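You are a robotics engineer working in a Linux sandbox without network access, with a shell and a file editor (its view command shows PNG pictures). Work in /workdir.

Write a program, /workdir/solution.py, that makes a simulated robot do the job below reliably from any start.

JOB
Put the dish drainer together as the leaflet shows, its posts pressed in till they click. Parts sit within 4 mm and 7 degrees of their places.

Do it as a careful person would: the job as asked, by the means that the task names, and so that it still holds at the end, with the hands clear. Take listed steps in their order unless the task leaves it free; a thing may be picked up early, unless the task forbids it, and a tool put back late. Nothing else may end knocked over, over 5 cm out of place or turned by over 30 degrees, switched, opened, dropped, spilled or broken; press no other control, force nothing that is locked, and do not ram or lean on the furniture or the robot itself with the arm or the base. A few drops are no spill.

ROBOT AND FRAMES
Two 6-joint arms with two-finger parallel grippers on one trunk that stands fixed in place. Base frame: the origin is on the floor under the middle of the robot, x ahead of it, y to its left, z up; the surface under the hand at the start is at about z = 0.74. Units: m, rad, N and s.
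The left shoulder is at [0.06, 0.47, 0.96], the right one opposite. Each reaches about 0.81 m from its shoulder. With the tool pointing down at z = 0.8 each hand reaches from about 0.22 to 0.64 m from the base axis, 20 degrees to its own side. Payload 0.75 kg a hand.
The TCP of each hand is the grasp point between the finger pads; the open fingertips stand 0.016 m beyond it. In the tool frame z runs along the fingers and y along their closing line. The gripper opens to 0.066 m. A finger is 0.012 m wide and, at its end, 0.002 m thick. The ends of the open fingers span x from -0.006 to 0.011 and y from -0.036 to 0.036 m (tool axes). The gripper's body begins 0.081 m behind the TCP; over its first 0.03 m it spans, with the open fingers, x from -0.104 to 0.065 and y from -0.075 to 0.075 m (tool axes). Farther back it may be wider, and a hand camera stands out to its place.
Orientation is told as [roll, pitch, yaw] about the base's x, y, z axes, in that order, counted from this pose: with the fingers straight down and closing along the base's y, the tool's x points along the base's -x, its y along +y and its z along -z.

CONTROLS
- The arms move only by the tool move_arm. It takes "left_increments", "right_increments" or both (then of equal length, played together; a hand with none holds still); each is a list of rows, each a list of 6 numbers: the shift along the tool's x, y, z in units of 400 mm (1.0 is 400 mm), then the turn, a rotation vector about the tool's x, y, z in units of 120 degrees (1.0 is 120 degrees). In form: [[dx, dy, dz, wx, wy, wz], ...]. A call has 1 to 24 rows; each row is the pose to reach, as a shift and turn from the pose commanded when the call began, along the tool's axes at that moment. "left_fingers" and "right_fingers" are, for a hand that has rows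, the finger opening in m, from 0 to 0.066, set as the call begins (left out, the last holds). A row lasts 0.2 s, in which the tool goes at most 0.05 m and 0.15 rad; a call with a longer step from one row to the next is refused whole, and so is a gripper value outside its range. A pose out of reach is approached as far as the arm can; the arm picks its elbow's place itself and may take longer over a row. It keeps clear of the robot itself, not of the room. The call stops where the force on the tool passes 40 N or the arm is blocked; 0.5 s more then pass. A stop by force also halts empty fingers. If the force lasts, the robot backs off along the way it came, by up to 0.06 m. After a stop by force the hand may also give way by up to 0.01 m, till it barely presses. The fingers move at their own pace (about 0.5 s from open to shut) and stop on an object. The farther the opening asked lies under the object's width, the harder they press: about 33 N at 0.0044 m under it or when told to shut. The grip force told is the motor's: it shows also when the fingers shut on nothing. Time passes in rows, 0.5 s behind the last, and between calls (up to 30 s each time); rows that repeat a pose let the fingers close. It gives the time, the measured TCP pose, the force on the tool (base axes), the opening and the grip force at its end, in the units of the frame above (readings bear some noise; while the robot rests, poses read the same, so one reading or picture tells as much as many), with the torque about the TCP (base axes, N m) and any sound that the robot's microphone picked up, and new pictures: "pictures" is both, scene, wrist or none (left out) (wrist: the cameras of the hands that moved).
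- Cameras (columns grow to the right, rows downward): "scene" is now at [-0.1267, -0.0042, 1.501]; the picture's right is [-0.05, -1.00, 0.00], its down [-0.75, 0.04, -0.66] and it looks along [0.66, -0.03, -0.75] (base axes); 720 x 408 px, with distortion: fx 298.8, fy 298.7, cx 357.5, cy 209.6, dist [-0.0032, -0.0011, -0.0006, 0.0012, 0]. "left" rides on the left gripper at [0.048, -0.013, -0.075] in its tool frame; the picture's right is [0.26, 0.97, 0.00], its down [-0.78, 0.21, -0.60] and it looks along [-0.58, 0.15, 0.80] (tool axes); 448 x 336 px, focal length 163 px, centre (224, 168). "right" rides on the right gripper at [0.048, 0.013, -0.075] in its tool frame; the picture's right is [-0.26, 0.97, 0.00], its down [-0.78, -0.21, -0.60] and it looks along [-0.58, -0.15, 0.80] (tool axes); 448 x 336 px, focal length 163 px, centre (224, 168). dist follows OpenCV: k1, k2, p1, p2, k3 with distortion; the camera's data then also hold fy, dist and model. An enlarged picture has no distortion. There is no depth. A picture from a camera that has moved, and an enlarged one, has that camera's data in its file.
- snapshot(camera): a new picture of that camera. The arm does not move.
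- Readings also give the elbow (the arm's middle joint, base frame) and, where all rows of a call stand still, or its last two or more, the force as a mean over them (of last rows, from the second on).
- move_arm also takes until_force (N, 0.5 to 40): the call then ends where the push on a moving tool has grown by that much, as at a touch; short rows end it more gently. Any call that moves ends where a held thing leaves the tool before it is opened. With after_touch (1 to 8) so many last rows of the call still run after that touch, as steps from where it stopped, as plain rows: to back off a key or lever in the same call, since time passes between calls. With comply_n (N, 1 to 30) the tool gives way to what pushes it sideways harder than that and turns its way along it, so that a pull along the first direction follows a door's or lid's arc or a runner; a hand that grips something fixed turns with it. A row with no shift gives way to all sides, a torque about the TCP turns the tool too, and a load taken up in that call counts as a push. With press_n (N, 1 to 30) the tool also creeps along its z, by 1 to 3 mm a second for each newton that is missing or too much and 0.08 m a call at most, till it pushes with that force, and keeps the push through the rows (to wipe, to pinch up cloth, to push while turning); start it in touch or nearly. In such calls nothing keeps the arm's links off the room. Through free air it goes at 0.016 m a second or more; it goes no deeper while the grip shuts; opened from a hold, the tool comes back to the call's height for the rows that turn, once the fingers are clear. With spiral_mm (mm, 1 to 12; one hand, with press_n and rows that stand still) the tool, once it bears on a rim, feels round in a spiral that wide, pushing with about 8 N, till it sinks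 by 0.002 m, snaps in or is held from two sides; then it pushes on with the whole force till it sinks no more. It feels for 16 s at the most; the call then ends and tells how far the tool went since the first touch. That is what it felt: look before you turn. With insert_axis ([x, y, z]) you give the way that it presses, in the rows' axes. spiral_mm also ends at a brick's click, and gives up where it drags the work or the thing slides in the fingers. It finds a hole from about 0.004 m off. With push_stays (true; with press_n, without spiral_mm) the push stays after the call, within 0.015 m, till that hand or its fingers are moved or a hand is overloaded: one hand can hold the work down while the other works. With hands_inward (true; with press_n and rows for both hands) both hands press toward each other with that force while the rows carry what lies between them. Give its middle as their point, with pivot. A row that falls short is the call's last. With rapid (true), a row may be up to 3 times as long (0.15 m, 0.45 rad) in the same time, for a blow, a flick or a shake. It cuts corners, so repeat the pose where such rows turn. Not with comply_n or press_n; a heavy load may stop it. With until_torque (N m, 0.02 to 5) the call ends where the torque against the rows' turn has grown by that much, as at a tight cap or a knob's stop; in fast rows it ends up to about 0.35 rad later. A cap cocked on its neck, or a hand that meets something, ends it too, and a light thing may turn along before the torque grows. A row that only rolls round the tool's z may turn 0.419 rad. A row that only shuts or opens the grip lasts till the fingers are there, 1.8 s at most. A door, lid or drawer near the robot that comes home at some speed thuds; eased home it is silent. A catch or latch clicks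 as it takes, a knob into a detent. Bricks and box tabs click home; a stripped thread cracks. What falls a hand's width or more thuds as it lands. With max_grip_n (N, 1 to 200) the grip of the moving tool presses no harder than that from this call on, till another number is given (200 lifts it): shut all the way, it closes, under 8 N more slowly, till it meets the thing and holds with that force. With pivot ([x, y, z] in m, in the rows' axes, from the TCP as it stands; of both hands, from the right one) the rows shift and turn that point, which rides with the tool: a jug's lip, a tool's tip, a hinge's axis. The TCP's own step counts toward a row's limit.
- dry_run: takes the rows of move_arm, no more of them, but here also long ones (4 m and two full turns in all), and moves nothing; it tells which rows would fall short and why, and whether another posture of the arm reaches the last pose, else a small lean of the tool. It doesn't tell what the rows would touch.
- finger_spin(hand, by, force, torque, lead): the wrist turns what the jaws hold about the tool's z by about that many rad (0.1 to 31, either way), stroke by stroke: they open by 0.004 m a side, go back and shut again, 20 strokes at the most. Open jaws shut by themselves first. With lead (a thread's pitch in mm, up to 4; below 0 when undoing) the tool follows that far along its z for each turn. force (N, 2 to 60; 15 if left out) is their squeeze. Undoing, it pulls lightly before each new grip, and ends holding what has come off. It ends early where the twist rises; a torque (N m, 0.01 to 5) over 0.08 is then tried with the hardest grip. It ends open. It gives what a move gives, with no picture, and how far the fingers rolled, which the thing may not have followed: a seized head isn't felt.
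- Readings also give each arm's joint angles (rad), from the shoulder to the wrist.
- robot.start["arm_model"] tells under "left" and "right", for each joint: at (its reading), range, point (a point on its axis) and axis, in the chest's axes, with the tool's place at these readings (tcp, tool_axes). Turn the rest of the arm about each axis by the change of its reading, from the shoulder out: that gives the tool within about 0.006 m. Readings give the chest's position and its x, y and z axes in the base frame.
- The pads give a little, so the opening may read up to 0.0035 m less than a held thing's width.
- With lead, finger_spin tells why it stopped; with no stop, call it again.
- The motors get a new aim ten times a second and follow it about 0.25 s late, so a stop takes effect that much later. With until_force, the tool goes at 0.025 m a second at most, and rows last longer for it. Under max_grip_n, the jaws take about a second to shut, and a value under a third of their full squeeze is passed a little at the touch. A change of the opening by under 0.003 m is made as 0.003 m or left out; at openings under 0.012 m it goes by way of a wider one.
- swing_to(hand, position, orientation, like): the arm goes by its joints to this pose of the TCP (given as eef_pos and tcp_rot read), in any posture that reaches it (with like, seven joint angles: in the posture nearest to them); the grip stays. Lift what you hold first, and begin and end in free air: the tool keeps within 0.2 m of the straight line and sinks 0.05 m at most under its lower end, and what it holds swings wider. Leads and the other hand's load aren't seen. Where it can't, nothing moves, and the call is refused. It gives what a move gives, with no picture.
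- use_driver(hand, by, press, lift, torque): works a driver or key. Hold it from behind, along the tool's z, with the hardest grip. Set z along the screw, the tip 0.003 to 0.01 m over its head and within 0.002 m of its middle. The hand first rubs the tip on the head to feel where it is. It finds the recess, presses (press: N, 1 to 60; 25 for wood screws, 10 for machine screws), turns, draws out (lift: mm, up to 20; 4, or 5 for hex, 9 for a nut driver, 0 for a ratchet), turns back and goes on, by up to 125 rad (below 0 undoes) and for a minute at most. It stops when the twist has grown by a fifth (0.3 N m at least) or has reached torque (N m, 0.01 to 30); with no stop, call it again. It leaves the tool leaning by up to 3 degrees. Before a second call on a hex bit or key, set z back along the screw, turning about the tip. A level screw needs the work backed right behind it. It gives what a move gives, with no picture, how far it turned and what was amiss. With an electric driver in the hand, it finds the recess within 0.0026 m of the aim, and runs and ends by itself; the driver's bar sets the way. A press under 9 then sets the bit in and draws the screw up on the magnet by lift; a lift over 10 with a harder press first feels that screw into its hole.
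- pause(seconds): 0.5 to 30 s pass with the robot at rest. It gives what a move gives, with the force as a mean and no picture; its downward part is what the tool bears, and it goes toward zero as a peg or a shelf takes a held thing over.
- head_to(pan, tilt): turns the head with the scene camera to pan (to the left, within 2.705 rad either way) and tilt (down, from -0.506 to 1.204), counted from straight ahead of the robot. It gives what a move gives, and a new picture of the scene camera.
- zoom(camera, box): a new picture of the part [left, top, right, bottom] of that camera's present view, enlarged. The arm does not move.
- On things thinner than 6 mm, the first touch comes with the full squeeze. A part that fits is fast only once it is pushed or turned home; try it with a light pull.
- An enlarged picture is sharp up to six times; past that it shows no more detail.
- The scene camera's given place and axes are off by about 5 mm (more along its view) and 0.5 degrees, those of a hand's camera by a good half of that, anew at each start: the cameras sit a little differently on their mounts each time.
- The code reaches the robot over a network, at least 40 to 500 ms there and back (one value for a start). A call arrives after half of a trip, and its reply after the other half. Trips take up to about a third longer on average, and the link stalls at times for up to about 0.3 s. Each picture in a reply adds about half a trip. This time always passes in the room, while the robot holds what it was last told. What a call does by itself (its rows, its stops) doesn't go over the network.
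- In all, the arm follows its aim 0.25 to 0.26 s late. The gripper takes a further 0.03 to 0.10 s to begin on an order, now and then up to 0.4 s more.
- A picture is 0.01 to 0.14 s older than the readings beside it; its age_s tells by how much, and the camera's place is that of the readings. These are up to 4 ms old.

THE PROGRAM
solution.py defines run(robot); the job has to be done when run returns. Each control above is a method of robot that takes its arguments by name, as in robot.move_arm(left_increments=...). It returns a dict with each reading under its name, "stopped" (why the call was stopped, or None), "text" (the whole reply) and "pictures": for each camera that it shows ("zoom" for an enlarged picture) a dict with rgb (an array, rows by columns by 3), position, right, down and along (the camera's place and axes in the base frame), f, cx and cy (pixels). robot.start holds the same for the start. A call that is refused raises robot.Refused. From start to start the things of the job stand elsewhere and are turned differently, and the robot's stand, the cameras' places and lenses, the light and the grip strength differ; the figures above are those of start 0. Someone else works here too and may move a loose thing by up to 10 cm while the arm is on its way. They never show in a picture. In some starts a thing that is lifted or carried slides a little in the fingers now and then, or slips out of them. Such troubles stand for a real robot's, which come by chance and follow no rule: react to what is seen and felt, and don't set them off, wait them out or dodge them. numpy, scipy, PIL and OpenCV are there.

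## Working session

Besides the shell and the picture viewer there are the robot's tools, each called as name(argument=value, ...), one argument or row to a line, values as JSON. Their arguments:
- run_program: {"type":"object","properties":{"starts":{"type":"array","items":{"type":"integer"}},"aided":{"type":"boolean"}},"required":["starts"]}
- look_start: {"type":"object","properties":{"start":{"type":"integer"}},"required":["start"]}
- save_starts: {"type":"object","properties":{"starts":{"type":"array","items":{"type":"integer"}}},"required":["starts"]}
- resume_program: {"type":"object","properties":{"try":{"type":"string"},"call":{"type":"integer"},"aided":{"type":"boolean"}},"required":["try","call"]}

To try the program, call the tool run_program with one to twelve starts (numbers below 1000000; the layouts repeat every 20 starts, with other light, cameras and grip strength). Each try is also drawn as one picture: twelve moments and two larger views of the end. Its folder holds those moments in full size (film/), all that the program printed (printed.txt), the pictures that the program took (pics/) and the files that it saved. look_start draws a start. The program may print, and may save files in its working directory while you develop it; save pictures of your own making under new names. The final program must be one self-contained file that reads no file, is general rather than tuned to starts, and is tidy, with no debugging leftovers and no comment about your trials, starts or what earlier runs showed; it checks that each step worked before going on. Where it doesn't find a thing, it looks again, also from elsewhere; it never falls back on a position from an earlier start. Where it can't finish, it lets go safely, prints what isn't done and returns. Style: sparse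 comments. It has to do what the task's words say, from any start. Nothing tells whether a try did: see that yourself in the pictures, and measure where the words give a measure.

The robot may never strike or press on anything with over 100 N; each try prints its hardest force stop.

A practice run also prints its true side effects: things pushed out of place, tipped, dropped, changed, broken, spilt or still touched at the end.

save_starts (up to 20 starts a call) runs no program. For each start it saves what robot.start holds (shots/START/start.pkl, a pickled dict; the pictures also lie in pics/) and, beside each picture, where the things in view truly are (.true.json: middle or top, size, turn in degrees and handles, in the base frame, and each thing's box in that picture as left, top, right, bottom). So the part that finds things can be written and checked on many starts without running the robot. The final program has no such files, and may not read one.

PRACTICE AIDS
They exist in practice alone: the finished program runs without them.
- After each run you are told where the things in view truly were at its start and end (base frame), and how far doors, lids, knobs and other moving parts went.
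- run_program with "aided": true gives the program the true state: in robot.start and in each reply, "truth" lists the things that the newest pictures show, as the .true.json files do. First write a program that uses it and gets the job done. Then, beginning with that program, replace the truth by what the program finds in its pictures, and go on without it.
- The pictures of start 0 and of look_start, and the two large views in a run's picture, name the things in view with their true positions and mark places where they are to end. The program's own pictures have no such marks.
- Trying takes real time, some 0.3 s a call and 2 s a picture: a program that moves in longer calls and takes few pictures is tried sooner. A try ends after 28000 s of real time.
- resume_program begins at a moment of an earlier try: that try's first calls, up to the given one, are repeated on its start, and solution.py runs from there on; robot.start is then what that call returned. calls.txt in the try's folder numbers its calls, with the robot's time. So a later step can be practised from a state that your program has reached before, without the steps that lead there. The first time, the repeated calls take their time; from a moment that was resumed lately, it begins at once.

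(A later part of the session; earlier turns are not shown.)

```bash
cd /workdir/dev; cat s5_plan.py s6_find.py
```

```text
# ---------------------------------------------------------------- planning

class Seat:
    """A place in a host, or on the table; a part rises by `depth` mm before it is free of it."""

    def __init__(self, host, x, y, z, depth, yaw=0.0):
        self.host, self.pose, self.depth = host, flat(*mm(x, y, z), yaw), depth * MM


BACK = 0.05


class Room:
    """What a hand and its load have to keep clear of, as things stand."""

    def __init__(self, rig, arm, but=()):
        clouds, self.flats = [], list(rig.keep_out) + [np.array([[0, -a.out, 0, a.wall]]) for a in rig.arms.values()]
        for thing in rig.things:
            if thing.known and not any(link in but or link is arm for link in thing.chain()):
                T = rig.where(thing)
                clouds.append(apply(T, thing.shape.cloud))
                self.flats += placed(T, thing.shape.flats)
        clouds += [apply(other.pose, Gripper.cloud(other.width)) for other in rig.arms.values() if arm and other is not arm]
        self.cloud = np.vstack(clouds + [np.zeros((0, 3))])

    def around(self, p, radius):
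        return self.cloud[norm(self.cloud - p) < radius]

    def floor(self, P):
        return min(P[:, 2].min() - TABLE, distance(P, self.flats))

    def clearance(self, T, width, load=None, cloud=None):
        """`load` is a shape and its pose in the tool's frame."""
        P = apply(inv(T), self.cloud if cloud is None else cloud)
        least = min(Gripper.distance(P, width), self.floor(apply(T, Gripper.outline(width))))
        if load:
            shape, held = load
            P = apply(inv(held), P)
            least = min(least, distance(P[norm(P - shape.middle) < 0.11], [shape.envelope]), self.floor(apply(T @ held, shape.hull)))
        return least


def crowding(clearance):
    return np.inf if clearance < 1.5 * MM else (max(9 * MM - clearance, 0) / (4 * MM)) ** 2


class Access:
    """What it costs each arm to hold a shape at a pose, by grasp and by turn of the shape's symmetry."""

    def __init__(self, rig, thing, pose, rise, grasps=None):
        self.grasps = grasps or thing.shape.grasps
        self.holds = np.array([thing.shape.turns @ g.pose for g in self.grasps])
        self.tools = pose @ self.holds
        self.lift = rise * pose[:3, 2]
        self.room = Room(rig, None, [thing])
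        self.near = self.room.around(pose[:3, 3], 0.3)
        self.own = thing.shape.cloud
        self.reach = {}
        for arm in rig.arms.values():
            stops = [self.tools, self.tools @ frame(-BACK * EZ), frame(self.lift) @ self.tools]
            self.reach[arm] = np.max([arm.comfort(T)[1] for T in stops], 0)
        self.fit = np.full(self.tools.shape[:2], np.nan)

    def check(self, f, s):
        g, T = self.grasps[f], self.tools[f, s]
        stops = ((T, g.opening), (along(T, -BACK / 2), g.opening), (along(T, -BACK), g.opening), (frame(self.lift) @ T, g.width))
        cost = 0.0
        for tool, width in stops:
            cost = max(cost, crowding(self.room.clearance(tool, width, cloud=self.near)))
            if np.isinf(cost):
                break
        self.fit[f, s] = cost

    def cost(self, arm):
        """Hopeful where the room has not been checked yet."""
        return self.reach[arm] + np.nan_to_num(self.fit, nan=0.0, posinf=np.inf)

    def checked(self, f, s):
        if not np.isnan(self.fit[f, s]):
            return True
        self.check(f, s)
        return False


class Planner(Rig):
    keep_out = ()
    PARK = (0.32, 0.46, 1.02)

    def other(self, arm):
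        return next(a for a in self.arms.values() if a is not arm)

    def load(self, arm):
        part = self.held(arm)
        return part and (part.shape, self.belief.value[part.name])

    def rating(self, arm, shape):
        """The grasps' own costs, raised where the hand's camera would not see the part's feet."""
        if shape not in arm.ratings:
            costs = []
            for g in shape.grasps:
                P = apply(inv(g.pose), shape.feet)
                seen = arm.whole.inside(arm.whole.pixels(apply(inv(arm.mount), P)), 8) & ~hidden(arm.mount[:3, 3], P, Gripper.fingers(g.width))
                fits = Gripper.distance(apply(inv(g.pose), shape.cloud), g.opening) > 3 * MM
                costs.append(g.cost + 1.2 * (1 - seen.mean()) + 1.5 * (not seen.any()) if fits else np.inf)
            arm.ratings[shape] = np.array(costs)
        return arm.ratings[shape]

    def direct(self, arm, shape, source, target):
        """The cheapest grasp that serves at both ends: (cost, grasp index, turn at the source)."""
        own = self.rating(arm, shape)
        while True:
            a, b = source.cost(arm), target.cost(arm)
            total = own + 0.6 * a.min(1) + b.min(1)
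            f = total.argmin()
            if np.isinf(total[f]) or (source.checked(f, a[f].argmin()) and target.checked(f, b[f].argmin())):
                return total[f], f, a[f].argmin()

    def easiest(self, arm, access):
        """The cheapest way to hold the shape there: (cost, grasp index, turn)."""
        own = np.array([g.cost for g in access.grasps])[:, None]
        while True:
            total = own + access.cost(arm)
            f, s = np.unravel_index(total.argmin(), total.shape)
            if np.isinf(total[f, s]) or access.checked(f, s):
                return total[f, s], f, s

    def lifted(self, arm, q, height, load):
        """Joints that put the hand and its load above `height`, drawn in as far as the reach needs."""
        T = arm.true(q)
        low = apply(T, Gripper.outline(arm.width))[:, 2].min()
        if load:
            low = min(low, apply(T @ load[1], load[0].hull)[:, 2].min())
        if low >= height:
            return q
        T = raised(T, height - low)
        inward = unit((arm.chain.shoulder - T[:3, 3]) * (1, 1, 0))
        for k in range(30):
            q, far = arm.joints(frame(0.005 * k * inward) @ T)
            if far < 0.59:
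                break
        return q

    def route(self, arm, goal, width, margin):
        """Joint waypoints to `goal` by the lowest way that is clear."""
        room, load = Room(self, arm), self.load(arm)
        ends = [(arm.true(q)[:3, 3], room.clearance(arm.true(q), width, load)) for q in (arm.q, goal)]
        best = None
        for height in TABLE + np.array([0, 0.05, 0.07, 0.09, 0.11, 0.13, 0.15, 0.18, 0.22]):
            stops = [arm.q, self.lifted(arm, arm.q, height, load), self.lifted(arm, goal, height, load), goal]
            short = 0.0
            for q0, q1 in zip(stops, stops[1:]):
                for q in self.joint_line(arm, q0, q1, 0.02) if q0 is not q1 else []:
                    T = arm.true(q)
                    need = min([margin] + [c - 1.5 * MM + 0.2 * norm(T[:2, 3] - p[:2]) for p, c in ends])
                    short = max(short, need - room.clearance(T, width, load))
            if best is None or short < max(best[0] - MM, 1e-9):
                best = short, stops
            if short <= 0:
                break
        note("  route", arm.name, "h %.2f short %.1f" % (height, best[0] / MM))  # DEV
        if best[0] > 0.6 * margin:
            raise Trouble("there is no clear way for the %s hand" % arm.name)
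        return best[1]

    def travel(self, arm, T, width=None, margin=0.022):
        stops = self.route(arm, arm.joints(T)[0], max(arm.width, width or 0), margin)
        path = [q for q0, q1 in zip(stops, stops[1:]) if q0 is not q1 for q in self.joint_line(arm, q0, q1)]
        stopped = self.follow(arm, path, width=width)
        if stopped:
            raise Trouble("the %s hand was stopped on its way" % arm.name)

    def parking(self, arm):
        return frame(np.array(self.PARK) * (1, arm.out, 1), DOWN)

    def aimed(self, arm, eye, target):
        """The easiest pose that has the hand's camera at `eye`, looking past the fingers at `target`."""
        ray, way = unit(np.array([-0.12, 0, 1])), unit(target - eye)
        R = Rotation.align_vectors([way], [ray])[0].as_matrix()
        poses = np.array([frame(eye, rot(a * way) @ R) @ frame(-arm.mount[:3, 3]) for a in np.arange(12) * np.pi / 6])
        q, cost = arm.comfort(poses)
        cost = cost + 0.3 * q[:, 5] ** 2
        return poses[cost.argmin()] if np.isfinite(cost.min()) else None

    def go(self, arm, T, margin=0.022):
        if norm(arm.pose[:3, 3] - T[:3, 3]) > 0.04 or norm(gap(arm.pose, T)[3:]) > 0.15:
            self.travel(arm, T, margin=margin)


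# ---------------------------------------------------------------- finding things

def moved_edges(T, E):
    return np.c_[apply(T, E[:, :3]), E[:, 3:6] @ T[:3, :3].T, E[:, 6:9] @ T[:3, :3].T, E[:, 9:]]


def on_table(P):
    return (P[..., 0] > 0.17) & (P[..., 0] < 0.8) & (np.abs(P[..., 1]) < 0.66)


def scan(view, edges, shape, rests, keep):
    """The places on the table where a shape's edges meet most of the picture's."""
    radius = norm(shape.hull - shape.middle).max()
    centre = view.on_level((view.w / 2, view.h / 2), TABLE)[0]
    per_metre = view.f / norm(centre - view.pose[:3, 3])
    spread = min((4, 8, 16), key=lambda s: abs(np.log(s / per_metre / max(0.006, 0.07 * radius))))
    grid = np.mgrid[0:view.w:0.7 * spread, 0:view.h:0.7 * spread].reshape(2, -1).T
    back, found = inv(view.pose), []
    for rest, period in rests:
        middle = apply(rest, shape.middle)
        places = view.on_level(grid, middle[2])
        places = places[on_table(places) & (view.rays(grid)[:, 2] < -0.2)]
        if not len(places):
            continue
        at = places.mean(0)
        shifts = ((places - at) @ back[:3, :3].T).astype(np.float32)
        for yaw in np.linspace(0, period, int(period * radius * per_metre / spread / 1.3) + 1, endpoint=False):
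            T = flat(*at, yaw) @ frame(-middle) @ rest
            sight = Sight(view, edges, lambda x: back @ T)
            if sight.prepare(None) < 10:
                continue
            rows = slice(None, None, 1 + len(sight.E) // 110)
            P = apply(back @ T, sight.E[rows, :3]).astype(np.float32)
            score = np.concatenate([sight.evidence(view.pixels(P + some[:, None]), spread, rows)
                                    for some in np.array_split(shifts, 1 + len(shifts) // 1500)]) / len(P)
            for _ in range(2):
                k = score.argmax()
                found.append((score[k], frame(places[k] - at) @ T))
                score[norm(places - places[k]) < 0.025] = -1
    best = []
    for score, T in sorted(found, key=lambda c: -c[0]):
        if len(best) < keep and all(norm(apply(T, shape.hull) - apply(U, shape.hull)).max() > 0.025 for _, U in best):
            best.append((score, T))
    return best


class Finder(Planner):
    def outline(self, thing):
        """The edges of a thing and of what stands in it."""
        members = [(t.shape, self.belief.value[t.name]) for t in self.things if t.holder is thing]
        members.append((thing.shape, np.eye(4)))
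        solids = [placed(T, shape.solids) for shape, T in members]

        def edges(eye):
            parts = [moved_edges(T, shape.visible(apply(inv(T), eye))) for shape, T in members]
            return np.vstack([E[~hidden(eye, E[:, :3], sum(solids[:k] + solids[k + 1:], []))] for k, E in enumerate(parts)])
        return edges

    def family(self, thing):
        return [t for t in self.things if thing in t.chain()]

    def overview(self):
        return [self.zoom("scene", [(x, y + s, TABLE) for x in (0.25, 0.72) for s in (-0.25, 0.25)], 0.0) for y in (0.33, 0.0, -0.33)]

    def candidates(self, thing, views, rests, loose):
        edges, shape, found = self.outline(thing), thing.shape, []
        rough = sorted(((score, T, view) for view in views for score, T in scan(view, edges, shape, rests, 5)), key=lambda c: -c[0])
        for _, T, view in rough[:6]:
            def pose(x, T=T):
                return nudged(T @ frame(shape.middle), x) @ frame(-shape.middle)
            sight = Sight(view, edges, lambda x: inv(view.pose) @ pose(x), self.blockers(view, self.family(thing)))
            fit = Fit([sight], loose).search([8, 4, 2], 2000).refine()
            shown = fit.count / len(edges(apply(inv(pose(fit.x)), view.pose[:3, 3])))
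            found.append((fit.support * min(1.0, 0.4 + shown), pose(fit.x)))
            note("  cand", thing.name, "%.2f" % _, found[-1][1][:3, 3], "%.0f" % (yaw_of(found[-1][1]) / DEG), fit)  # DEV
        return sorted(found, key=lambda c: -c[0])

    def locate(self, thing, views, fallen=False):
        """Looks for a thing on the table, and confirms it in a closer picture."""
        shape, camera = thing.shape, views[0].camera
        large = bool(shape.floors)
        loose = spread_of((8, 8, 3), (0.5, 0.5, 3)) if large else spread_of((8, 8, 6), (7, 7, 6))
        for view in views:
            view.pose, view.cache = self.eye(camera), {}
        for support, T in self.candidates(thing, views, shape.rests(fallen), loose)[:2]:
            if support < 0.7 * shape.trust:
                break
            saved = self.belief.snapshot()
            if large:
                eye = self.eye(camera)[:3, 3]
                p = eye + (T[:3, 3] - eye) * (TABLE - eye[2]) / (T[2, 3] - eye[2])
                self.put(thing, flat(*p, yaw_of(T)), spread_of((15, 15, 0.3), (0.05, 0.05, 2)))
            else:
                self.put(thing, T, spread_of(6, 4))
            if self.observe([self.zoom(camera, self.hull(thing))], thing):
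                for member in self.family(thing):
                    member.known = True
                return True
            self.belief.restore(saved)
        for member in self.family(thing):
            member.known = False
        return False

    def free_arms(self, p):
        return sorted((a for a in self.arms.values() if not self.held(a)), key=lambda a: norm(a.chain.shoulder - p))

    def seat_pose(self, seat):
        return self.where(seat.host) @ seat.pose

    def seated(self, part, seat):
        """The part's pose if it sat exactly in the seat."""
        return min(self.seat_pose(seat) @ part.shape.turns, key=lambda T: norm(gap(T, self.where(part))[3:]))

    def confirm(self, thing, arm=None):
        """Whether the thing is in its seat or about where it is believed, as seen from above and by the arm's camera."""
        views = [self.zoom(camera, self.hull(thing)) for camera in ["scene"] + ([arm.name] if arm else [])]
        if thing.shape.floors:
            return self.observe(views, thing, self.play(thing, (1, 1, 0), (0, 0, 0.3)), self.play(thing, (8, 8, 0), (0, 0, 3)))
        if thing.seat:
            saved = self.belief.snapshot()
            self.put(thing, self.seated(thing, thing.seat), spread_of(0.9, 1.0), thing.seat.host)
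            if self.observe(views, thing, None, self.play(thing, 4, 4), gain=0.12):
                return True
            self.belief.restore(saved)
        return self.observe(views, thing, self.play(thing, 0.7, 0.7), self.play(thing, 4, 4))

    def peer(self, arm, target):
        """Brings the hand's camera to look down at `target` from its own side."""
        T = self.aimed(arm, target + 0.14 * unit((arm.chain.shoulder - target) * (1, 1, 0)) + (1.06 - target[2]) * EZ, target)
        if T is not None:
            self.go(arm, T, 0.04)
        return T is not None

    def look_closer(self, thing):
        target = self.hull(thing).mean(0)
        for arm in self.free_arms(target):
            seen = self.peer(arm, target) and self.confirm(thing, arm)
            self.go(arm, self.parking(arm), 0.04)
            if seen:
                return True
        return False

    def search(self, thing):
        """Looks all over the table, from above and then with the hands' cameras."""
        last = self.hull(thing).mean(0)
        fallen = thing.grasp is not None
        if self.locate(thing, self.overview(), fallen):
            return
        spots = [np.array([x, y, TABLE]) for x in (0.33, 0.52) for y in (-0.38, -0.13, 0.13, 0.38)]
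        for spot in sorted(spots, key=lambda p: norm(p - last)):
            for arm in self.free_arms(spot)[:1]:
                self.go(self.other(arm), self.parking(self.other(arm)), 0.04)
                area = spot + corners((-0.16, -0.16, 0), (0.16, 0.16, 0.05))
                if self.peer(arm, spot) and self.locate(thing, [self.zoom(arm.name, area)], fallen):
                    return self.go(arm, self.parking(arm), 0.04)
        raise Trouble("the %s was not found" % thing.name)
```

```bash
cd /workdir/dev; sed -n 1,300p s7_job.py
```

```text
# ---------------------------------------------------------------- handling parts

class Handler(Finder):
    def views_of(self, arm, near, wide):
        return [self.zoom(arm.name, near, 0.012), self.zoom("scene", wide)]

    def grip_play(self, part, shift_mm, turn_deg):
        """A covariance for a held part that moves about the pads, by amounts along the tool's axes."""
        L = np.eye(6)
        L[:3, 3:] = np.cross(np.eye(3), self.foot(part) - part.grasp.pad).T
        return L @ np.diag(spread_of(shift_mm, turn_deg) ** 2) @ L.T

    def foot(self, part):
        return self.belief.value[part.name][:3, 3]

    def tool_for(self, part, seat, turn, height):
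        return self.seat_pose(seat) @ frame(height * EZ) @ turn @ inv(self.belief.value[part.name])

    def standing(self, part, seat):
        """How far the part is off the seat: sideways at its foot, in height, and in tilt."""
        D = inv(self.seat_pose(seat)) @ self.where(part)
        ends = part.shape.hull[part.shape.hull[:, 2] < 4 * MM] if part.shape.folds < 4 else np.zeros((1, 3))
        side = min(norm((apply(D, ends) - apply(turn, ends))[:, :2]).max() for turn in part.shape.turns)
        return side, D[2, 3], tilt_of(D)

    def sits(self, part, seat, height=0.004):
        return (np.array(self.standing(part, seat)) < (0.004, height, 6.5 * DEG)).all()

    def follow_host(self, views, host):
        if host and not self.observe(views, host, self.play(host, (0.5, 0.5, 0.1), (0, 0, 0.2)), self.play(host, (4, 4, 0.1), (0, 0, 2))):
            raise Trouble("the %s has been moved" % host.name, host)

    def approach(self, arm, part, grasp, hold):
        """Hovers before the part and measures it; False if it stands elsewhere than planned."""
        planned, host = self.hull(part), part.holder
        hover = along(self.where(part) @ hold, -BACK)
        self.travel(arm, hover, 0.066 if Room(self, arm).clearance(hover, 0.066) > 0.012 else max(grasp.opening, 0.03))
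        views = self.views_of(arm, planned, np.vstack([planned, self.hull(host)]) if host else planned)
        self.follow_host(views[1:], host)
        if not self.observe(views, part, self.play(part, 1, 1), self.play(part, 5, 5)):
            raise Trouble("the %s is not where it was" % part.name, part)
        return norm(self.hull(part) - planned).max() < 0.012

    def withdraw(self, arm, grasp):
        self.relax(arm)
        self.grip(arm, grasp.opening, 3)
        self.anchor(arm)
        self.glide(arm, along(arm.pose, -BACK), grasp.pad, 0.02, 0.006)

    def take_hold(self, arm, part, grasp, hold):
        T, pad = self.where(part) @ hold, frame(grasp.pad)
        self.grip(arm, grasp.opening, 2)
        if self.glide(arm, along(T, -0.025), grasp.pad) or norm(arm.force) < 12:
            self.glide(arm, T, grasp.pad, 0.009, 0.002)
        miss = arm.miss(T, grasp.pad)
        if norm(miss[:3]) < 5 * MM:
            self.grip(arm, 0.0, 5)
        note("  grip %.1f" % (arm.width / MM), miss[:3] / MM, miss[3:] / DEG)  # DEV
        if not max(grasp.width - 4.5 * MM, 0.8 * MM) < arm.width < grasp.width + 3 * MM:
            self.withdraw(arm, grasp)
            raise Trouble("the hand did not get hold of the %s" % part.name, part)
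        off = untwist(inv(arm.pose @ pad) @ T @ pad) * (1, 0, 1, 0, 1, 0)
        self.put(part, arm.pose @ pad @ twist(off) @ inv(hold @ pad), np.zeros(6), arm)
        part.grasp = grasp
        self.belief.loosen(part.name, self.grip_play(part, (1.2, 0.5, 1.2), 2.0))

    def release(self, part, seat):
        """Lets go of a part that is borne by the seat."""
        arm = part.holder
        self.put(part, self.seated(part, seat) if self.sits(part, seat, 0.008) else self.where(part), spread_of(1.5, 1.5), seat.host)
        part.seat = seat if seat.host else None
        self.withdraw(arm, part.grasp)
        if not self.confirm(part, arm) or (part.seat and not self.sits(part, seat, 0.008)):
            raise Trouble("the %s is not seen in its place" % part.name, part)
        note("PLACED", part.name, np.array(self.standing(part, seat)) / (MM, MM, DEG))  # DEV

    def comes_along(self, arm, seat):
        """Whether the seat's host has been lifted off the table."""
        host, saved, before = seat.host, self.belief.snapshot(), self.seat_pose(seat)
        views = self.views_of(arm, apply(before, corners(mm(-70, -70, 0), mm(70, 70, 25))), self.hull(host))
        seen = self.observe(views, host, self.play(host, (2, 2, 6), (2, 2, 1), seat.pose[:3, 3]))
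        moved = gap(before, self.seat_pose(seat))
        note("  host moved", moved[:3] / MM, moved[3:] / DEG)  # DEV
        self.belief.restore(saved)
        return not seen or moved[2] > 4.5 * MM

    def draw_out(self, part):
        """Lifts the part out of its seat in short steps, and puts it back if it binds there."""
        arm, seat, foot = part.holder, part.seat, self.foot(part)
        self.relax(arm)
        start, axis = arm.pose, self.seat_pose(seat)[:3, 2]
        drag, checks = 5.5, [0.012, seat.depth + 0.006]
        for _ in range(20 + int(seat.depth / 0.002)):
            miss = arm.miss(start, foot)
            height = -miss[:3] @ axis
            note("  draw h %.1f" % (height / MM), miss[:2] / MM, miss[3:] / DEG, arm.force, arm.lead * 1e3)  # DEV
            if height > checks[0] or (-arm.force[2] > drag and height > 0.005):
                if self.comes_along(arm, seat):
                    break
                drag, checks = max(drag, 1 - arm.force[2]), [h for h in checks if h > height]
                if not checks:
                    part.seat = None
                    return
            wish = 0.6 * miss
            wish[:3] += axis * (0.6 * height + 0.004)
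            if self.nudge(arm, arm.step_for(wish, foot), 2):
                break
        self.sink(arm, start, foot)
        self.release(part, seat)
        raise Trouble("the %s binds in its seat" % part.name, part)

    def look_at_seat(self, part, seat):
        arm = part.holder
        near = np.vstack([self.hull(part), apply(self.seat_pose(seat), corners(mm(-45, -55, 15), mm(45, 55, 15)))])
        views = self.views_of(arm, near, near) + [self.zoom(self.other(arm).name, near)]
        self.follow_host(views, seat.host)
        if not self.observe(views, part, self.grip_play(part, (0.5, 0.2, 0.5), 1.0), self.grip_play(part, (4, 0.5, 4), (5, 8, 5)),
                            self.grip_play(part, (6, 0.5, 6), (12, 20, 8))):
            raise Trouble("the %s is not seen in the hand" % part.name, part)
        note("  standing", np.array(self.standing(part, seat)) / (MM, MM, DEG))  # DEV

    def examine(self, part):
        """Finds how a held part lies in the fingers, trying its turns about their closing line."""
        arm, held, pad = part.holder, self.belief.value[part.name], frame(part.grasp.pad)
        around = apply(arm.pose, part.grasp.pad + corners(-0.08 * np.ones(3), 0.08 * np.ones(3)))
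        views, fits = self.views_of(arm, around, around), []
        for lean in np.arange(-80, 81, 20) * DEG:
            self.belief.value[part.name] = pad @ twist(np.r_[0, 0, 0, lean * EY]) @ inv(pad) @ held
            fit = self.match(views, part, self.grip_play(part, (6, 0.5, 6), (6, 9, 6)), 3000)
            fits.append((fit.support * (fit.count > 20) - 0.03 * abs(lean), self.belief.value[part.name], fit))
        note("  examine", ["%.2f" % f[0] for f in fits])  # DEV
        support, self.belief.value[part.name], fit = max(fits, key=lambda f: f[0])
        if support < part.shape.trust:
            self.belief.value[part.name] = held
            raise Trouble("the %s is not seen in the hand" % part.name, part)
        fit.accept()

    def feed(self, part, seat, turn):
        """Lowers the part onto its seat's mouth, steering its foot; True once it has sunk in."""
        arm, borne = part.holder, 0
        span = 0.0 if part.shape.folds > 2 else norm(part.shape.feet[:, :2]).max()
        steer = spread_of(0.3, (4, 4, 0.3 * MM / max(span, 0.003) / DEG))
        for k in range(30):
            foot = self.foot(part)
            miss = arm.miss(self.tool_for(part, seat, turn, seat.depth), foot)
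            over, off, bears = -miss[2], norm(miss[:2]) + span * abs(miss[5]), arm.force[2] > 4.5
            note("  feed over %.1f off %.1f" % (over / MM, off / MM), miss[:2] / MM, miss[3:] / DEG, arm.force, arm.lead * 1e3)  # DEV
            if over < -0.0045:
                return True
            borne += bears
            if borne > 9:
                break
            if bears and borne == 3:
                self.look_at_seat(part, seat)
                continue
            step = (1.0 if bears else 0.45) * arm.step_for(miss * (1, 1, 0, 1, 1, 1), foot, steer * (1, 1, 20, 1, 1, 1), (2e-3, 1e-5, 1e-5, 0.02, 0.02, 0.02))
            if not bears and (over < 0 or off < 1.2 * MM + 0.25 * over + 0.1 * MM * k):
                step += arm.step_for(np.r_[-1.5 * MM * EZ, 0, 0, 0], foot)
            if self.nudge(arm, step, 2):
                break
        return False

    def sink(self, arm, T, point, short=-0.003):
        """Lowers the tool's `point` till it is borne, which should be with the tool at T, or is only `short` above."""
        self.relax(arm)
        for _ in range(int(norm(arm.miss(T, point)[:3]) / 0.005) + 8):
            miss = arm.miss(T, point)
            note("  sink h %.1f" % (-miss[2] / MM), miss[:2] / MM, miss[3:] / DEG, arm.force)  # DEV
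            if arm.force[2] > (4.5 if -miss[2] < 0.004 else 9) or -miss[2] < short:
                break
            wish = 0.4 * miss
            wish[2] = np.clip(0.6 * miss[2], -0.008, -0.002)
            if self.nudge(arm, arm.step_for(wish, point), 2):
                break

    def press(self, arm, point, clicks):
        """Pushes the tool's `point` straight down till a further click is heard or the fingers slide."""
        top = start = apply(arm.pose, point)
        for _ in range(16):
            here = apply(arm.pose, point)
            note("  press", (here - top) / MM, arm.force, arm.lead * 1e3)  # DEV
            if self.clicks > clicks or arm.force[2] > 33 or start[2] - here[2] > 0.004 or norm(here - top) > 0.008:
                break
            if arm.force[2] < 4:
                start = here
            sideways = 0.4 * arm.force[:2] * (arm.force[2] > 4) - 600 * (here - top)[:2]
            if self.push(arm, point, np.r_[sideways, -4]):
                break
        return self.clicks > clicks

    def insert(self, part, seat, turn, click):
        """Puts the held part into the seat; a post is pressed home if `click`, and else left loose."""
        arm, clicks = part.holder, self.clicks
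        self.travel(arm, self.tool_for(part, seat, turn, seat.depth + 0.018))
        for _ in range(4):
            self.look_at_seat(part, seat)
            T = self.tool_for(part, seat, turn, seat.depth + 0.008)
            if norm(gap(arm.pose, T)[3:]) > 10 * DEG:
                raise Trouble("the %s has turned in the fingers" % part.name)
            self.glide(arm, T, self.foot(part), 0.008, 0.002)
            if not seat.depth:
                break
            if self.feed(part, seat, turn):
                self.look_at_seat(part, seat)
                if self.sits(part, seat, seat.depth - 0.003):
                    break
            self.relax(arm)
            self.glide(arm, raised(arm.pose, 0.014), self.foot(part))
        else:
            raise Trouble("the %s does not go in" % part.name, part)
        seated = self.tool_for(part, seat, turn, 0.0)
        if click:
            self.sink(arm, seated, self.foot(part), 0.002)
            self.press(arm, self.foot(part), clicks)
        elif part.shape.pokes:
            self.glide(arm, raised(seated, 0.005), self.foot(part), 0.003, 0.002)
        else:
            self.sink(arm, seated, self.foot(part))
        part.clicked = self.clicks > clicks
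        self.release(part, seat)

    def poke(self, post):
        """Presses a post that stands loose in its socket home from above."""
        access = Access(self, post, self.where(post), 0.01, post.shape.pokes)
        cost, f, s, arm = min((self.easiest(arm, access) + (arm,) for arm in self.arms.values()), key=lambda o: o[0])
        note("POKE", post.name, arm.name, cost, f)  # DEV
        if np.isinf(cost):
            raise Trouble("no hand reaches the head of the %s" % post.name)
        grasp, hold, clicks = access.grasps[f], access.holds[f, s], self.clicks
        self.park(self.other(arm))
        if self.approach(arm, post, grasp, hold):
            T = self.where(post) @ hold
            self.grip(arm, grasp.opening, 5)
            self.glide(arm, raised(T, 0.007), grasp.pad, 0.012, 0.0015)
            self.sink(arm, T, grasp.pad)
            post.clicked = self.press(arm, grasp.pad, clicks)
            self.relax(arm)
            self.glide(arm, along(raised(arm.pose, 0.01), -0.03), grasp.pad, 0.015, 0.006)


# ---------------------------------------------------------------- the job

class Job(Handler):
    def __init__(self, robot):
        super().__init__(robot)
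        self.base = self.add("base", Base())
        self.hoop_board, self.post_board = self.add("hoop board", HoopBoard()), self.add("post board", PostBoard())
        self.cup, self.dish = self.add("cutlery cup", Cup()), self.add("sponge dish", Dish())
        self.racks = {}
        hoops = self.stock("hoop", Hoop(), [Seat(self.hoop_board, *p, 10, 26) for p in HoopBoard.HOOPS])
        dividers = self.stock("divider", Divider(), [Seat(self.post_board, *p, 10, 17) for p in PostBoard.DIVIDERS])
        posts = self.stock("post", Post(), [Seat(self.post_board, *p, 12, 16) for p in PostBoard.POSTS])
        self.steps = [
            (hoops, [Seat(self.base, *p, Base.FLOOR, 18) for p in Base.HOOPS]),
            ([self.dish], [Seat(self.base, *Base.PEGS, Base.FLOOR, 12)]),
            ([self.cup], [Seat(self.base, *Base.WELL, Base.FLOOR, 14)]),
            (dividers, [Seat(self.cup, 0, y, 4, 76) for y in Cup.SLOTS]),
            (posts, [Seat(self.base, *p, 11, 13) for p in Base.POSTS])]
        self.places = {part: seats for parts, seats in self.steps for part in parts}

    def add(self, name, shape):
        thing = Thing(name, shape)
        self.belief.put(name, np.eye(4), np.zeros(6))
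        self.things.append(thing)
        return thing

    def stock(self, name, shape, seats):
        parts = [self.add("%s %d" % (name, k + 1), shape) for k in range(len(seats))]
        for part, seat in zip(parts, seats):
            part.holder, part.seat, self.racks[part] = seat.host, seat, seats
            self.belief.put(part.name, seat.pose, spread_of((0.7, 0.7, 0.3), 1.0))
        return parts

    def survey(self):
        arms = list(self.arms.values())
        self.send({arm: arm.rows(self.joint_line(arm, arm.q, arm.joints(self.parking(arm))[0])) for arm in arms}, width=0.066)
        self.scene = View(self.take(self.robot.head_to(pan=0.0, tilt=0.95))["pictures"]["scene"])
        views = self.overview()
        for thing in (self.base, self.cup, self.post_board, self.dish, self.hoop_board):
            self.locate(thing, views)
        if not self.base.known:
            self.search(self.base)
        self.fence()
        for arm in arms:
            self.calibrate(arm)
            self.park(arm)

    def fence(self):
        """Keeps the hands off the wall on the left and off the leaflet behind the base."""
        left = self.arms["left"]
        if self.hoop_board.known:
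            left.wall = max(left.wall, self.hull(self.hoop_board)[:, 1].max() + 0.07)
        far, y = self.hull(self.base)[:, 0].max() + 0.015, self.where(self.base)[1, 3]
        self.keep_out = [solid([(far + d + 0.42 * z, y + s, TABLE + z) for d in (0, 0.3) for s in (-0.2, 0.35) for z in (0, 0.28)])]

    def calibrate(self, arm):
        """Learns the arm's joint offsets from pictures of the base taken in different postures."""
        self.calibrate_fingers(arm)
```

```bash
cd /workdir/dev; sed -n 301,540p s7_job.py; cat d_log.py; cat nn.py st.py
```

```text
        for k, (yaw, lean, side) in enumerate(((0, 0, 0), (-60, 25, 0), (60, 20, -50), (0, 25, 40))):
            base = self.where(self.base)
            way = base[:3, 3] - arm.chain.shoulder
            out = np.arctan2(way[1], way[0])
            tip = out + side * DEG * arm.out
            R = rot(lean * DEG * np.array([np.sin(tip), -np.cos(tip), 0])) @ rot((out + yaw * DEG * arm.out) * EZ) @ DOWN
            gaze = R @ unit((-0.33, 0, 1))
            height = 0.19 if k == 0 else 0.15
            T = frame(base[:3, 3] + gaze * (height + 0.05) / gaze[2] - R @ arm.mount[:3, 3], R)
            T[2, 3] = TABLE + height
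            while np.isinf(arm.comfort(T)[1]) and norm(T[:2, 3] - arm.chain.shoulder[:2]) > 0.3:
                T[:2, 3] -= 0.01 * unit(T[:2, 3] - arm.chain.shoulder[:2])
            while Room(self, arm).clearance(T, 0.066) < 0.035 and T[2, 3] < 1.0:
                T = raised(T, 0.01)
            if np.isfinite(arm.comfort(T)[1]):
                self.travel(arm, T, margin=0.035)
                self.observe([self.zoom(arm.name, self.hull(self.base))], self.base, self.play(self.base, (0.2, 0.2, 0), 0))

    def park(self, arm):
        """Takes the hand aside, to where its camera sees the base from the side."""
        x, y, z = self.where(self.base)[:3, 3]
        T = self.aimed(arm, np.array([min(x - 0.08, 0.38), np.clip(y + arm.out * 0.36, -0.42, 0.42), 1.03]), np.array([x, y, z + 0.03]))
        self.go(arm, self.parking(arm) if T is None else T)

    def vacant(self, part, seats):
        return [s for s in seats if not any(t.seat is s for t in self.things if t is not part)]

    def done(self, part):
        return part.known and part.seat in self.places[part] and (part.clicked if part.shape.pokes else self.sits(part, part.seat))

    def table_spots(self, part):
        """Bare places on the table near the middle, where the part fits upright."""
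        view, room = self.zoom("scene", corners((0.15, -0.3, TABLE), (0.65, 0.3, TABLE))), Room(self, None, [part])
        shoulders = np.array([arm.chain.shoulder for arm in self.arms.values()])
        low, high = part.shape.hull.min(0), part.shape.hull.max(0)
        patch = np.array([(x, y, 0) for x in np.linspace(low[0] - 0.01, high[0] + 0.01, 7) for y in np.linspace(low[1] - 0.01, high[1] + 0.01, 9)])

        def colours(P):
            uv = view.project(P)
            return view.logs()[tuple(uv[view.inside(uv)].astype(int).T[::-1])]
        bare = np.median(colours(apply(self.where(self.base), frame_edges(176, 121, 0)[:, :3])), 0)
        spots = []
        for x, y in sorted(np.mgrid[0.21:0.6:0.015, -0.3:0.3:0.03].reshape(2, -1).T, key=lambda p: norm(shoulders[:, :2] - p).max()):
            for yaw in np.arange(0, np.pi, np.pi / 4):
                P = apply(flat(x, y, TABLE, yaw), patch)
                tint = colours(P) - bare
                plain = len(tint) == len(P) and tint.mean(1).min() > -0.55 and np.ptp(tint, axis=1).max() < 0.25
                if plain and distance(P, room.flats) > 0.002 and all(norm(s.pose[:2, 3] - (x, y)) > 0.04 or yaw_of(s.pose) != yaw for s in spots):
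                    spots.append(Seat(None, x / MM, y / MM, TABLE / MM, 0, yaw))
            if len(spots) > 11:
                break
        return spots

    def stages(self, part):
        """Where the part can stand for a while."""
        if part not in self.racks:
            return self.table_spots(part)
        return self.vacant(part, self.racks[part] + (self.places[part] if part.shape.pokes else []))

    def stops(self, part, seat):
        """The seat, then the places where the part can stand on its way there, each with the cost of going on."""
        yield seat, 0.0
        target = self.access(part, seat)
        for stage in self.stages(part):
            if stage not in (seat, part.seat):
                between = self.access(part, stage)
                onward = min(self.direct(arm, part.shape, between, target)[0] for arm in self.arms.values())
                if np.isfinite(onward):
                    yield stage, onward + 1.5

    def access(self, part, seat, grasps=None):
        return Access(self, part, self.seat_pose(seat), seat.depth + 0.018, grasps)

    def plan(self, part, seat):
        """The cheapest way to pick the part up for the seat: (cost, grasp index, turn, arm)."""
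        source = Access(self, part, self.where(part), part.seat.depth + 0.012 if part.seat else 0.02)
        best = (np.inf,)
        for stop, onward in self.stops(part, seat):
            target = self.access(part, stop)
            for arm in self.arms.values():
                cost, f, s = self.direct(arm, part.shape, source, target)
                if cost + onward < best[0]:
                    best = cost + onward, f, s, arm
            if best[0] < 2.5:
                break
        return best

    def fetch(self, parts, seat):
        for part in parts:
            cost, *choice = self.plan(part, seat)
            if choice:
                break
        else:
            raise Trouble("no hand can bring the %s to its place" % part.name)
        (f, s, arm), shape, clicks = choice, part.shape, self.clicks
        grasp = shape.grasps[f]
        hold = shape.turns[s] @ grasp.pose
        note("FETCH", part.name, arm.name, "%.2f lean %.0f" % (cost, np.arccos(-(self.where(part) @ hold)[2, 2]) / DEG), grasp.pose[:3, 3] / MM)  # DEV
        self.park(self.other(arm))
        if not self.approach(arm, part, grasp, hold) or self.done(part):
            return
        try:
            self.take_hold(arm, part, grasp, hold)
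            if shape.pokes and self.clicks > clicks:
                part.clicked = True
                return self.release(part, part.seat)
            if part.seat:
                self.draw_out(part)
        except Trouble:
            self.rating(arm, shape)[f] += 0.5
            raise
        self.glide(arm, raised(arm.pose, 0.012), self.foot(part), 0.012, 0.004)

    def choose(self, part, stops):
        """The cheapest of the stops for the part as it is held, and the turn of the part there."""
        grasp, best = copy.copy(part.grasp), (np.inf,)
        grasp.pose, grasp.cost = inv(self.belief.value[part.name]), 0.0
        for stop, onward in stops:
            cost, _, s = self.easiest(part.holder, self.access(part, stop, [grasp]))
            if cost + onward < best[0]:
                best = cost + onward, stop, part.shape.turns[s]
            if best[0] < 2.5:
                break
        note("DELIVER", part.name, "%.2f" % best[0], best[1:] and best[1] in self.places[part])  # DEV
        if np.isinf(best[0]):
            raise Trouble("the %s cannot be brought to its place" % part.name, part)
        return best[1:]

    def deliver(self, part, seat):
        """Puts the held part into the seat, or somewhere to be gripped anew."""
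        stop, turn = self.choose(part, self.stops(part, seat))
        self.park(self.other(part.holder))
        self.insert(part, stop, turn, click=bool(part.shape.pokes) and stop is seat)

    def advance(self, parts, seats):
        """One move towards filling the first open seat."""
        seat = next(s for s in seats if not any(p.seat is s and self.done(p) for p in parts))
        todo = sorted((p for p in parts if not self.done(p)),
                      key=lambda p: (not isinstance(p.holder, Arm), p.seat is not seat, norm(self.where(p)[:3, 3] - self.where(self.base)[:3, 3])))
        part = todo[0]
        if isinstance(part.holder, Arm):
            self.deliver(part, seat)
        elif part.shape.pokes and part.seat is seat and self.sits(part, seat, 0.006):
            self.poke(part)
        else:
            self.fetch(todo[:1] if part.seat is seat else todo, seat)

    def recover(self, thing):
        """Finds a thing again: where it was, in a seat nearby, or anywhere on the table."""
        if thing.known and (self.confirm(thing) or self.look_closer(thing)):
            return
        last = self.where(thing)
        for seat in self.vacant(thing, self.racks.get(thing, []) + self.places.get(thing, [])):
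            if seat.host.known and norm(self.seat_pose(seat)[:2, 3] - last[:2, 3]) < 0.015:
                self.put(thing, self.seat_pose(seat), spread_of((1, 1, 3), 2), seat.host)
                thing.seat = seat
                if self.confirm(thing) or self.look_closer(thing):
                    return
        self.put(thing, last, spread_of(5, 5))
        thing.known, thing.clicked, thing.seat = False, False, None
        self.search(thing)
        note("FOUND", thing.name, self.where(thing)[:3, 3], rotvec(self.where(thing)[:3, :3]) / DEG)  # DEV

    def regroup(self, doubted):
        """Takes the hands aside and checks the doubted things and all that stands free."""
        for arm in self.arms.values():
            self.go(arm, self.parking(arm), 0.04)
        for thing in self.things:
            if thing.holder is None or thing in doubted:
                self.examine(thing) if isinstance(thing.holder, Arm) else self.recover(thing)

    def fill(self, parts, seats):
        source = self.where(parts[0])[:3, 3]
        shoulder = min((arm.chain.shoulder for arm in self.arms.values()), key=lambda p: norm(p - source))
        seats = sorted(seats, key=lambda s: -norm(self.seat_pose(s)[:3, 3] - shoulder))
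        doubted, troubles = [t for t in self.things if not t.known], 0
        for _ in range(12 + 8 * len(parts)):
            try:
                if doubted:
                    self.regroup(doubted)
                    doubted = []
                if all(map(self.done, parts)):
                    return
                checkpoint(self)  # DEV
                self.advance(parts, seats)
            except Trouble as trouble:
                note("TROUBLE", trouble)  # DEV
                doubted, troubles = doubted + [trouble.thing], troubles + 1
                if troubles > 3 + len(parts):
                    raise
        raise Trouble("the step takes too many moves")

    def assemble(self):
        if not self.base.known:  # DEV
            self.survey()
        for _ in range(3):
            for parts, seats in self.steps:
                self.fill(parts, seats)
            self.regroup(list(self.places))
            if all(map(self.done, self.places)):
                break

    def set_down(self, part):
        """Leaves a held part in a free place, or else lowers it till it is borne."""
        arm = part.holder
        try:
            self.insert(part, *self.choose(part, [(stage, 0.0) for stage in self.stages(part)]), click=False)
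        except Trouble:
            if part.holder is arm:
                self.sink(arm, raised(arm.pose, TABLE - self.hull(part)[:, 2].min()), self.foot(part))
                self.lose(part)
                self.withdraw(arm, part.grasp)

    def stand_down(self):
        for arm in self.arms.values():
            try:
                if self.held(arm):
                    self.set_down(self.held(arm))
                self.go(arm, self.parking(arm), 0.04)
            except (Trouble, self.robot.Refused) as trouble:
                print("The %s hand stays where it is: %s." % (arm.name, trouble))

    def work(self):
        try:
            self.assemble()
        except (Trouble, self.robot.Refused) as trouble:
            print("Stopped: %s." % trouble)
        self.stand_down()
        left = [part.name for part in self.places if not self.done(part)]
        print("Not done: %s." % ", ".join(left) if left else "The dish drainer is put together.")


def run(robot):
    Job(robot).work()


import pickle,time,traceback
np.set_printoptions(precision=2,suppress=True,linewidth=200)
NOTES=[]
def note(*a):
    t=' '.join('s%.2f n%d x%.1f'%(x.support,x.count,norm(x.x/np.where(x.sigma>0,x.sigma,1))) if isinstance(x,Fit) else str(x) for x in a)
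    NOTES.append('%4d %s'%(len(LOG.log)-1+OFFSET if LOG else 0,t))
    if not t.startswith(' ') and not t.startswith('FETCH') and not t.startswith('DELI') or not LOG: print(NOTES[-1])
LOG=None
class Logged:
    def __init__(s,r): s.r=r; s.start=r.start; s.Refused=r.Refused; s.log=[('start',{},r.start,None)]; s.rig=None; s.truth=r.start.get('truth')
    def __getattr__(s,name):
        def f(**k):
            st=(dict(s.rig.belief.value),{t.name:(t.holder and t.holder.name,t.known) for t in s.rig.things})
            r=getattr(s.r,name)(**k)
            if r.get('truth') and r.get('pictures'): s.truth=r['truth']
            s.log.append((name,k,{**r,'pictures':{c:{a:b for a,b in p.items() if a!='rgb'} for c,p in r.get('pictures',{}).items()}},st))
            odd=[l for l in r['text'].split('\n') if name=='move_arm' and not l.startswith(('left','right','clock','chest','head','stops so far','hardest press','stopped in'))]
            if odd or r.get('stopped'): note(' TEXT',r.get('stopped'),odd)
            return r
        return f
    def save(s):
        pickle.dump(s.log,open('log.pkl','wb')); open('notes.txt','w').write('\n'.join(NOTES)+'\n')
def main(job): job.work()
import io,types
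class _P(pickle.Pickler):
    def persistent_id(s,o):
        if isinstance(o,type) and globals().get(o.__name__) is o and o.__module__==Job.__module__: return ('c',o.__name__)
        if o is LOG: return ('log',)
        if isinstance(o,View): o.cache={}; o.rgb=None
class _U(pickle.Unpickler):
    def persistent_load(s,p): return LOG if p[0]=='log' else globals()[p[1]]
def checkpoint(job):
    if LOG: _P(open('state_%d.pkl'%(len(LOG.log)-1+OFFSET),'wb')).dump(job)
OFFSET=0; RESUME=None
def run(robot):
    global LOG,OFFSET
    LOG=Logged(robot); t=time.process_time()
    try:
        if RESUME:
            import glob
            job=_U(open('/workdir/runs/%s/state_%d.pkl'%RESUME,'rb')).load(); OFFSET=RESUME[1]
        else: job=Job(LOG)
        LOG.rig=job; main(job)
    except Exception: note('ERROR',' | '.join(l.strip() for l in traceback.format_exc().split('\n') if l.startswith('  File') or not l.startswith(' '))[-300:])
    finally: note('cpu %.0f calls %d'%(time.process_time()-t,len(LOG.log))); LOG.save()
import sys,re,glob
sys.path.insert(0,'/workdir/dev')
def folder(r):
    a,_,b=r.partition(':'); return sorted(glob.glob('/workdir/runs/%s_start%s'%(a,b or '*')))[0]
lo=int(sys.argv[2]) if len(sys.argv)>2 else 0; hi=int(sys.argv[3]) if len(sys.argv)>3 else 10**9
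for l in open(folder(sys.argv[1])+'/notes.txt'):
    m=re.match(r'\s*(\d+) ',l)
    if m and not lo<=int(m.group(1))<=hi or ' route ' in l and 'short 0.0' in l: continue
    l=re.sub(r'\[[^\]\[a-z]*\]',lambda m:'['+' '.join('%.1f'%float(x) for x in m.group(0)[1:-1].split())+']' if ',' not in m.group(0) and ':' not in m.group(0) and ' cand ' not in l else m.group(0),l)
    print(re.sub(r' +',' ',l).strip().replace("'",""))
from off import *
import off
off.note=lambda *a:None
class U(pickle.Unpickler):
    def persistent_load(s,p): return None if p[0]=='log' else getattr(off,p[1])
def state(run,idx):
    j=U(open(folder(run)+'/state_%d.pkl'%idx,'rb')).load(); new={}
    for t in j.things: t.shape=new.setdefault(id(t.shape),type(t.shape)())
    for a in j.arms.values(): a.ratings={}
    return j
```

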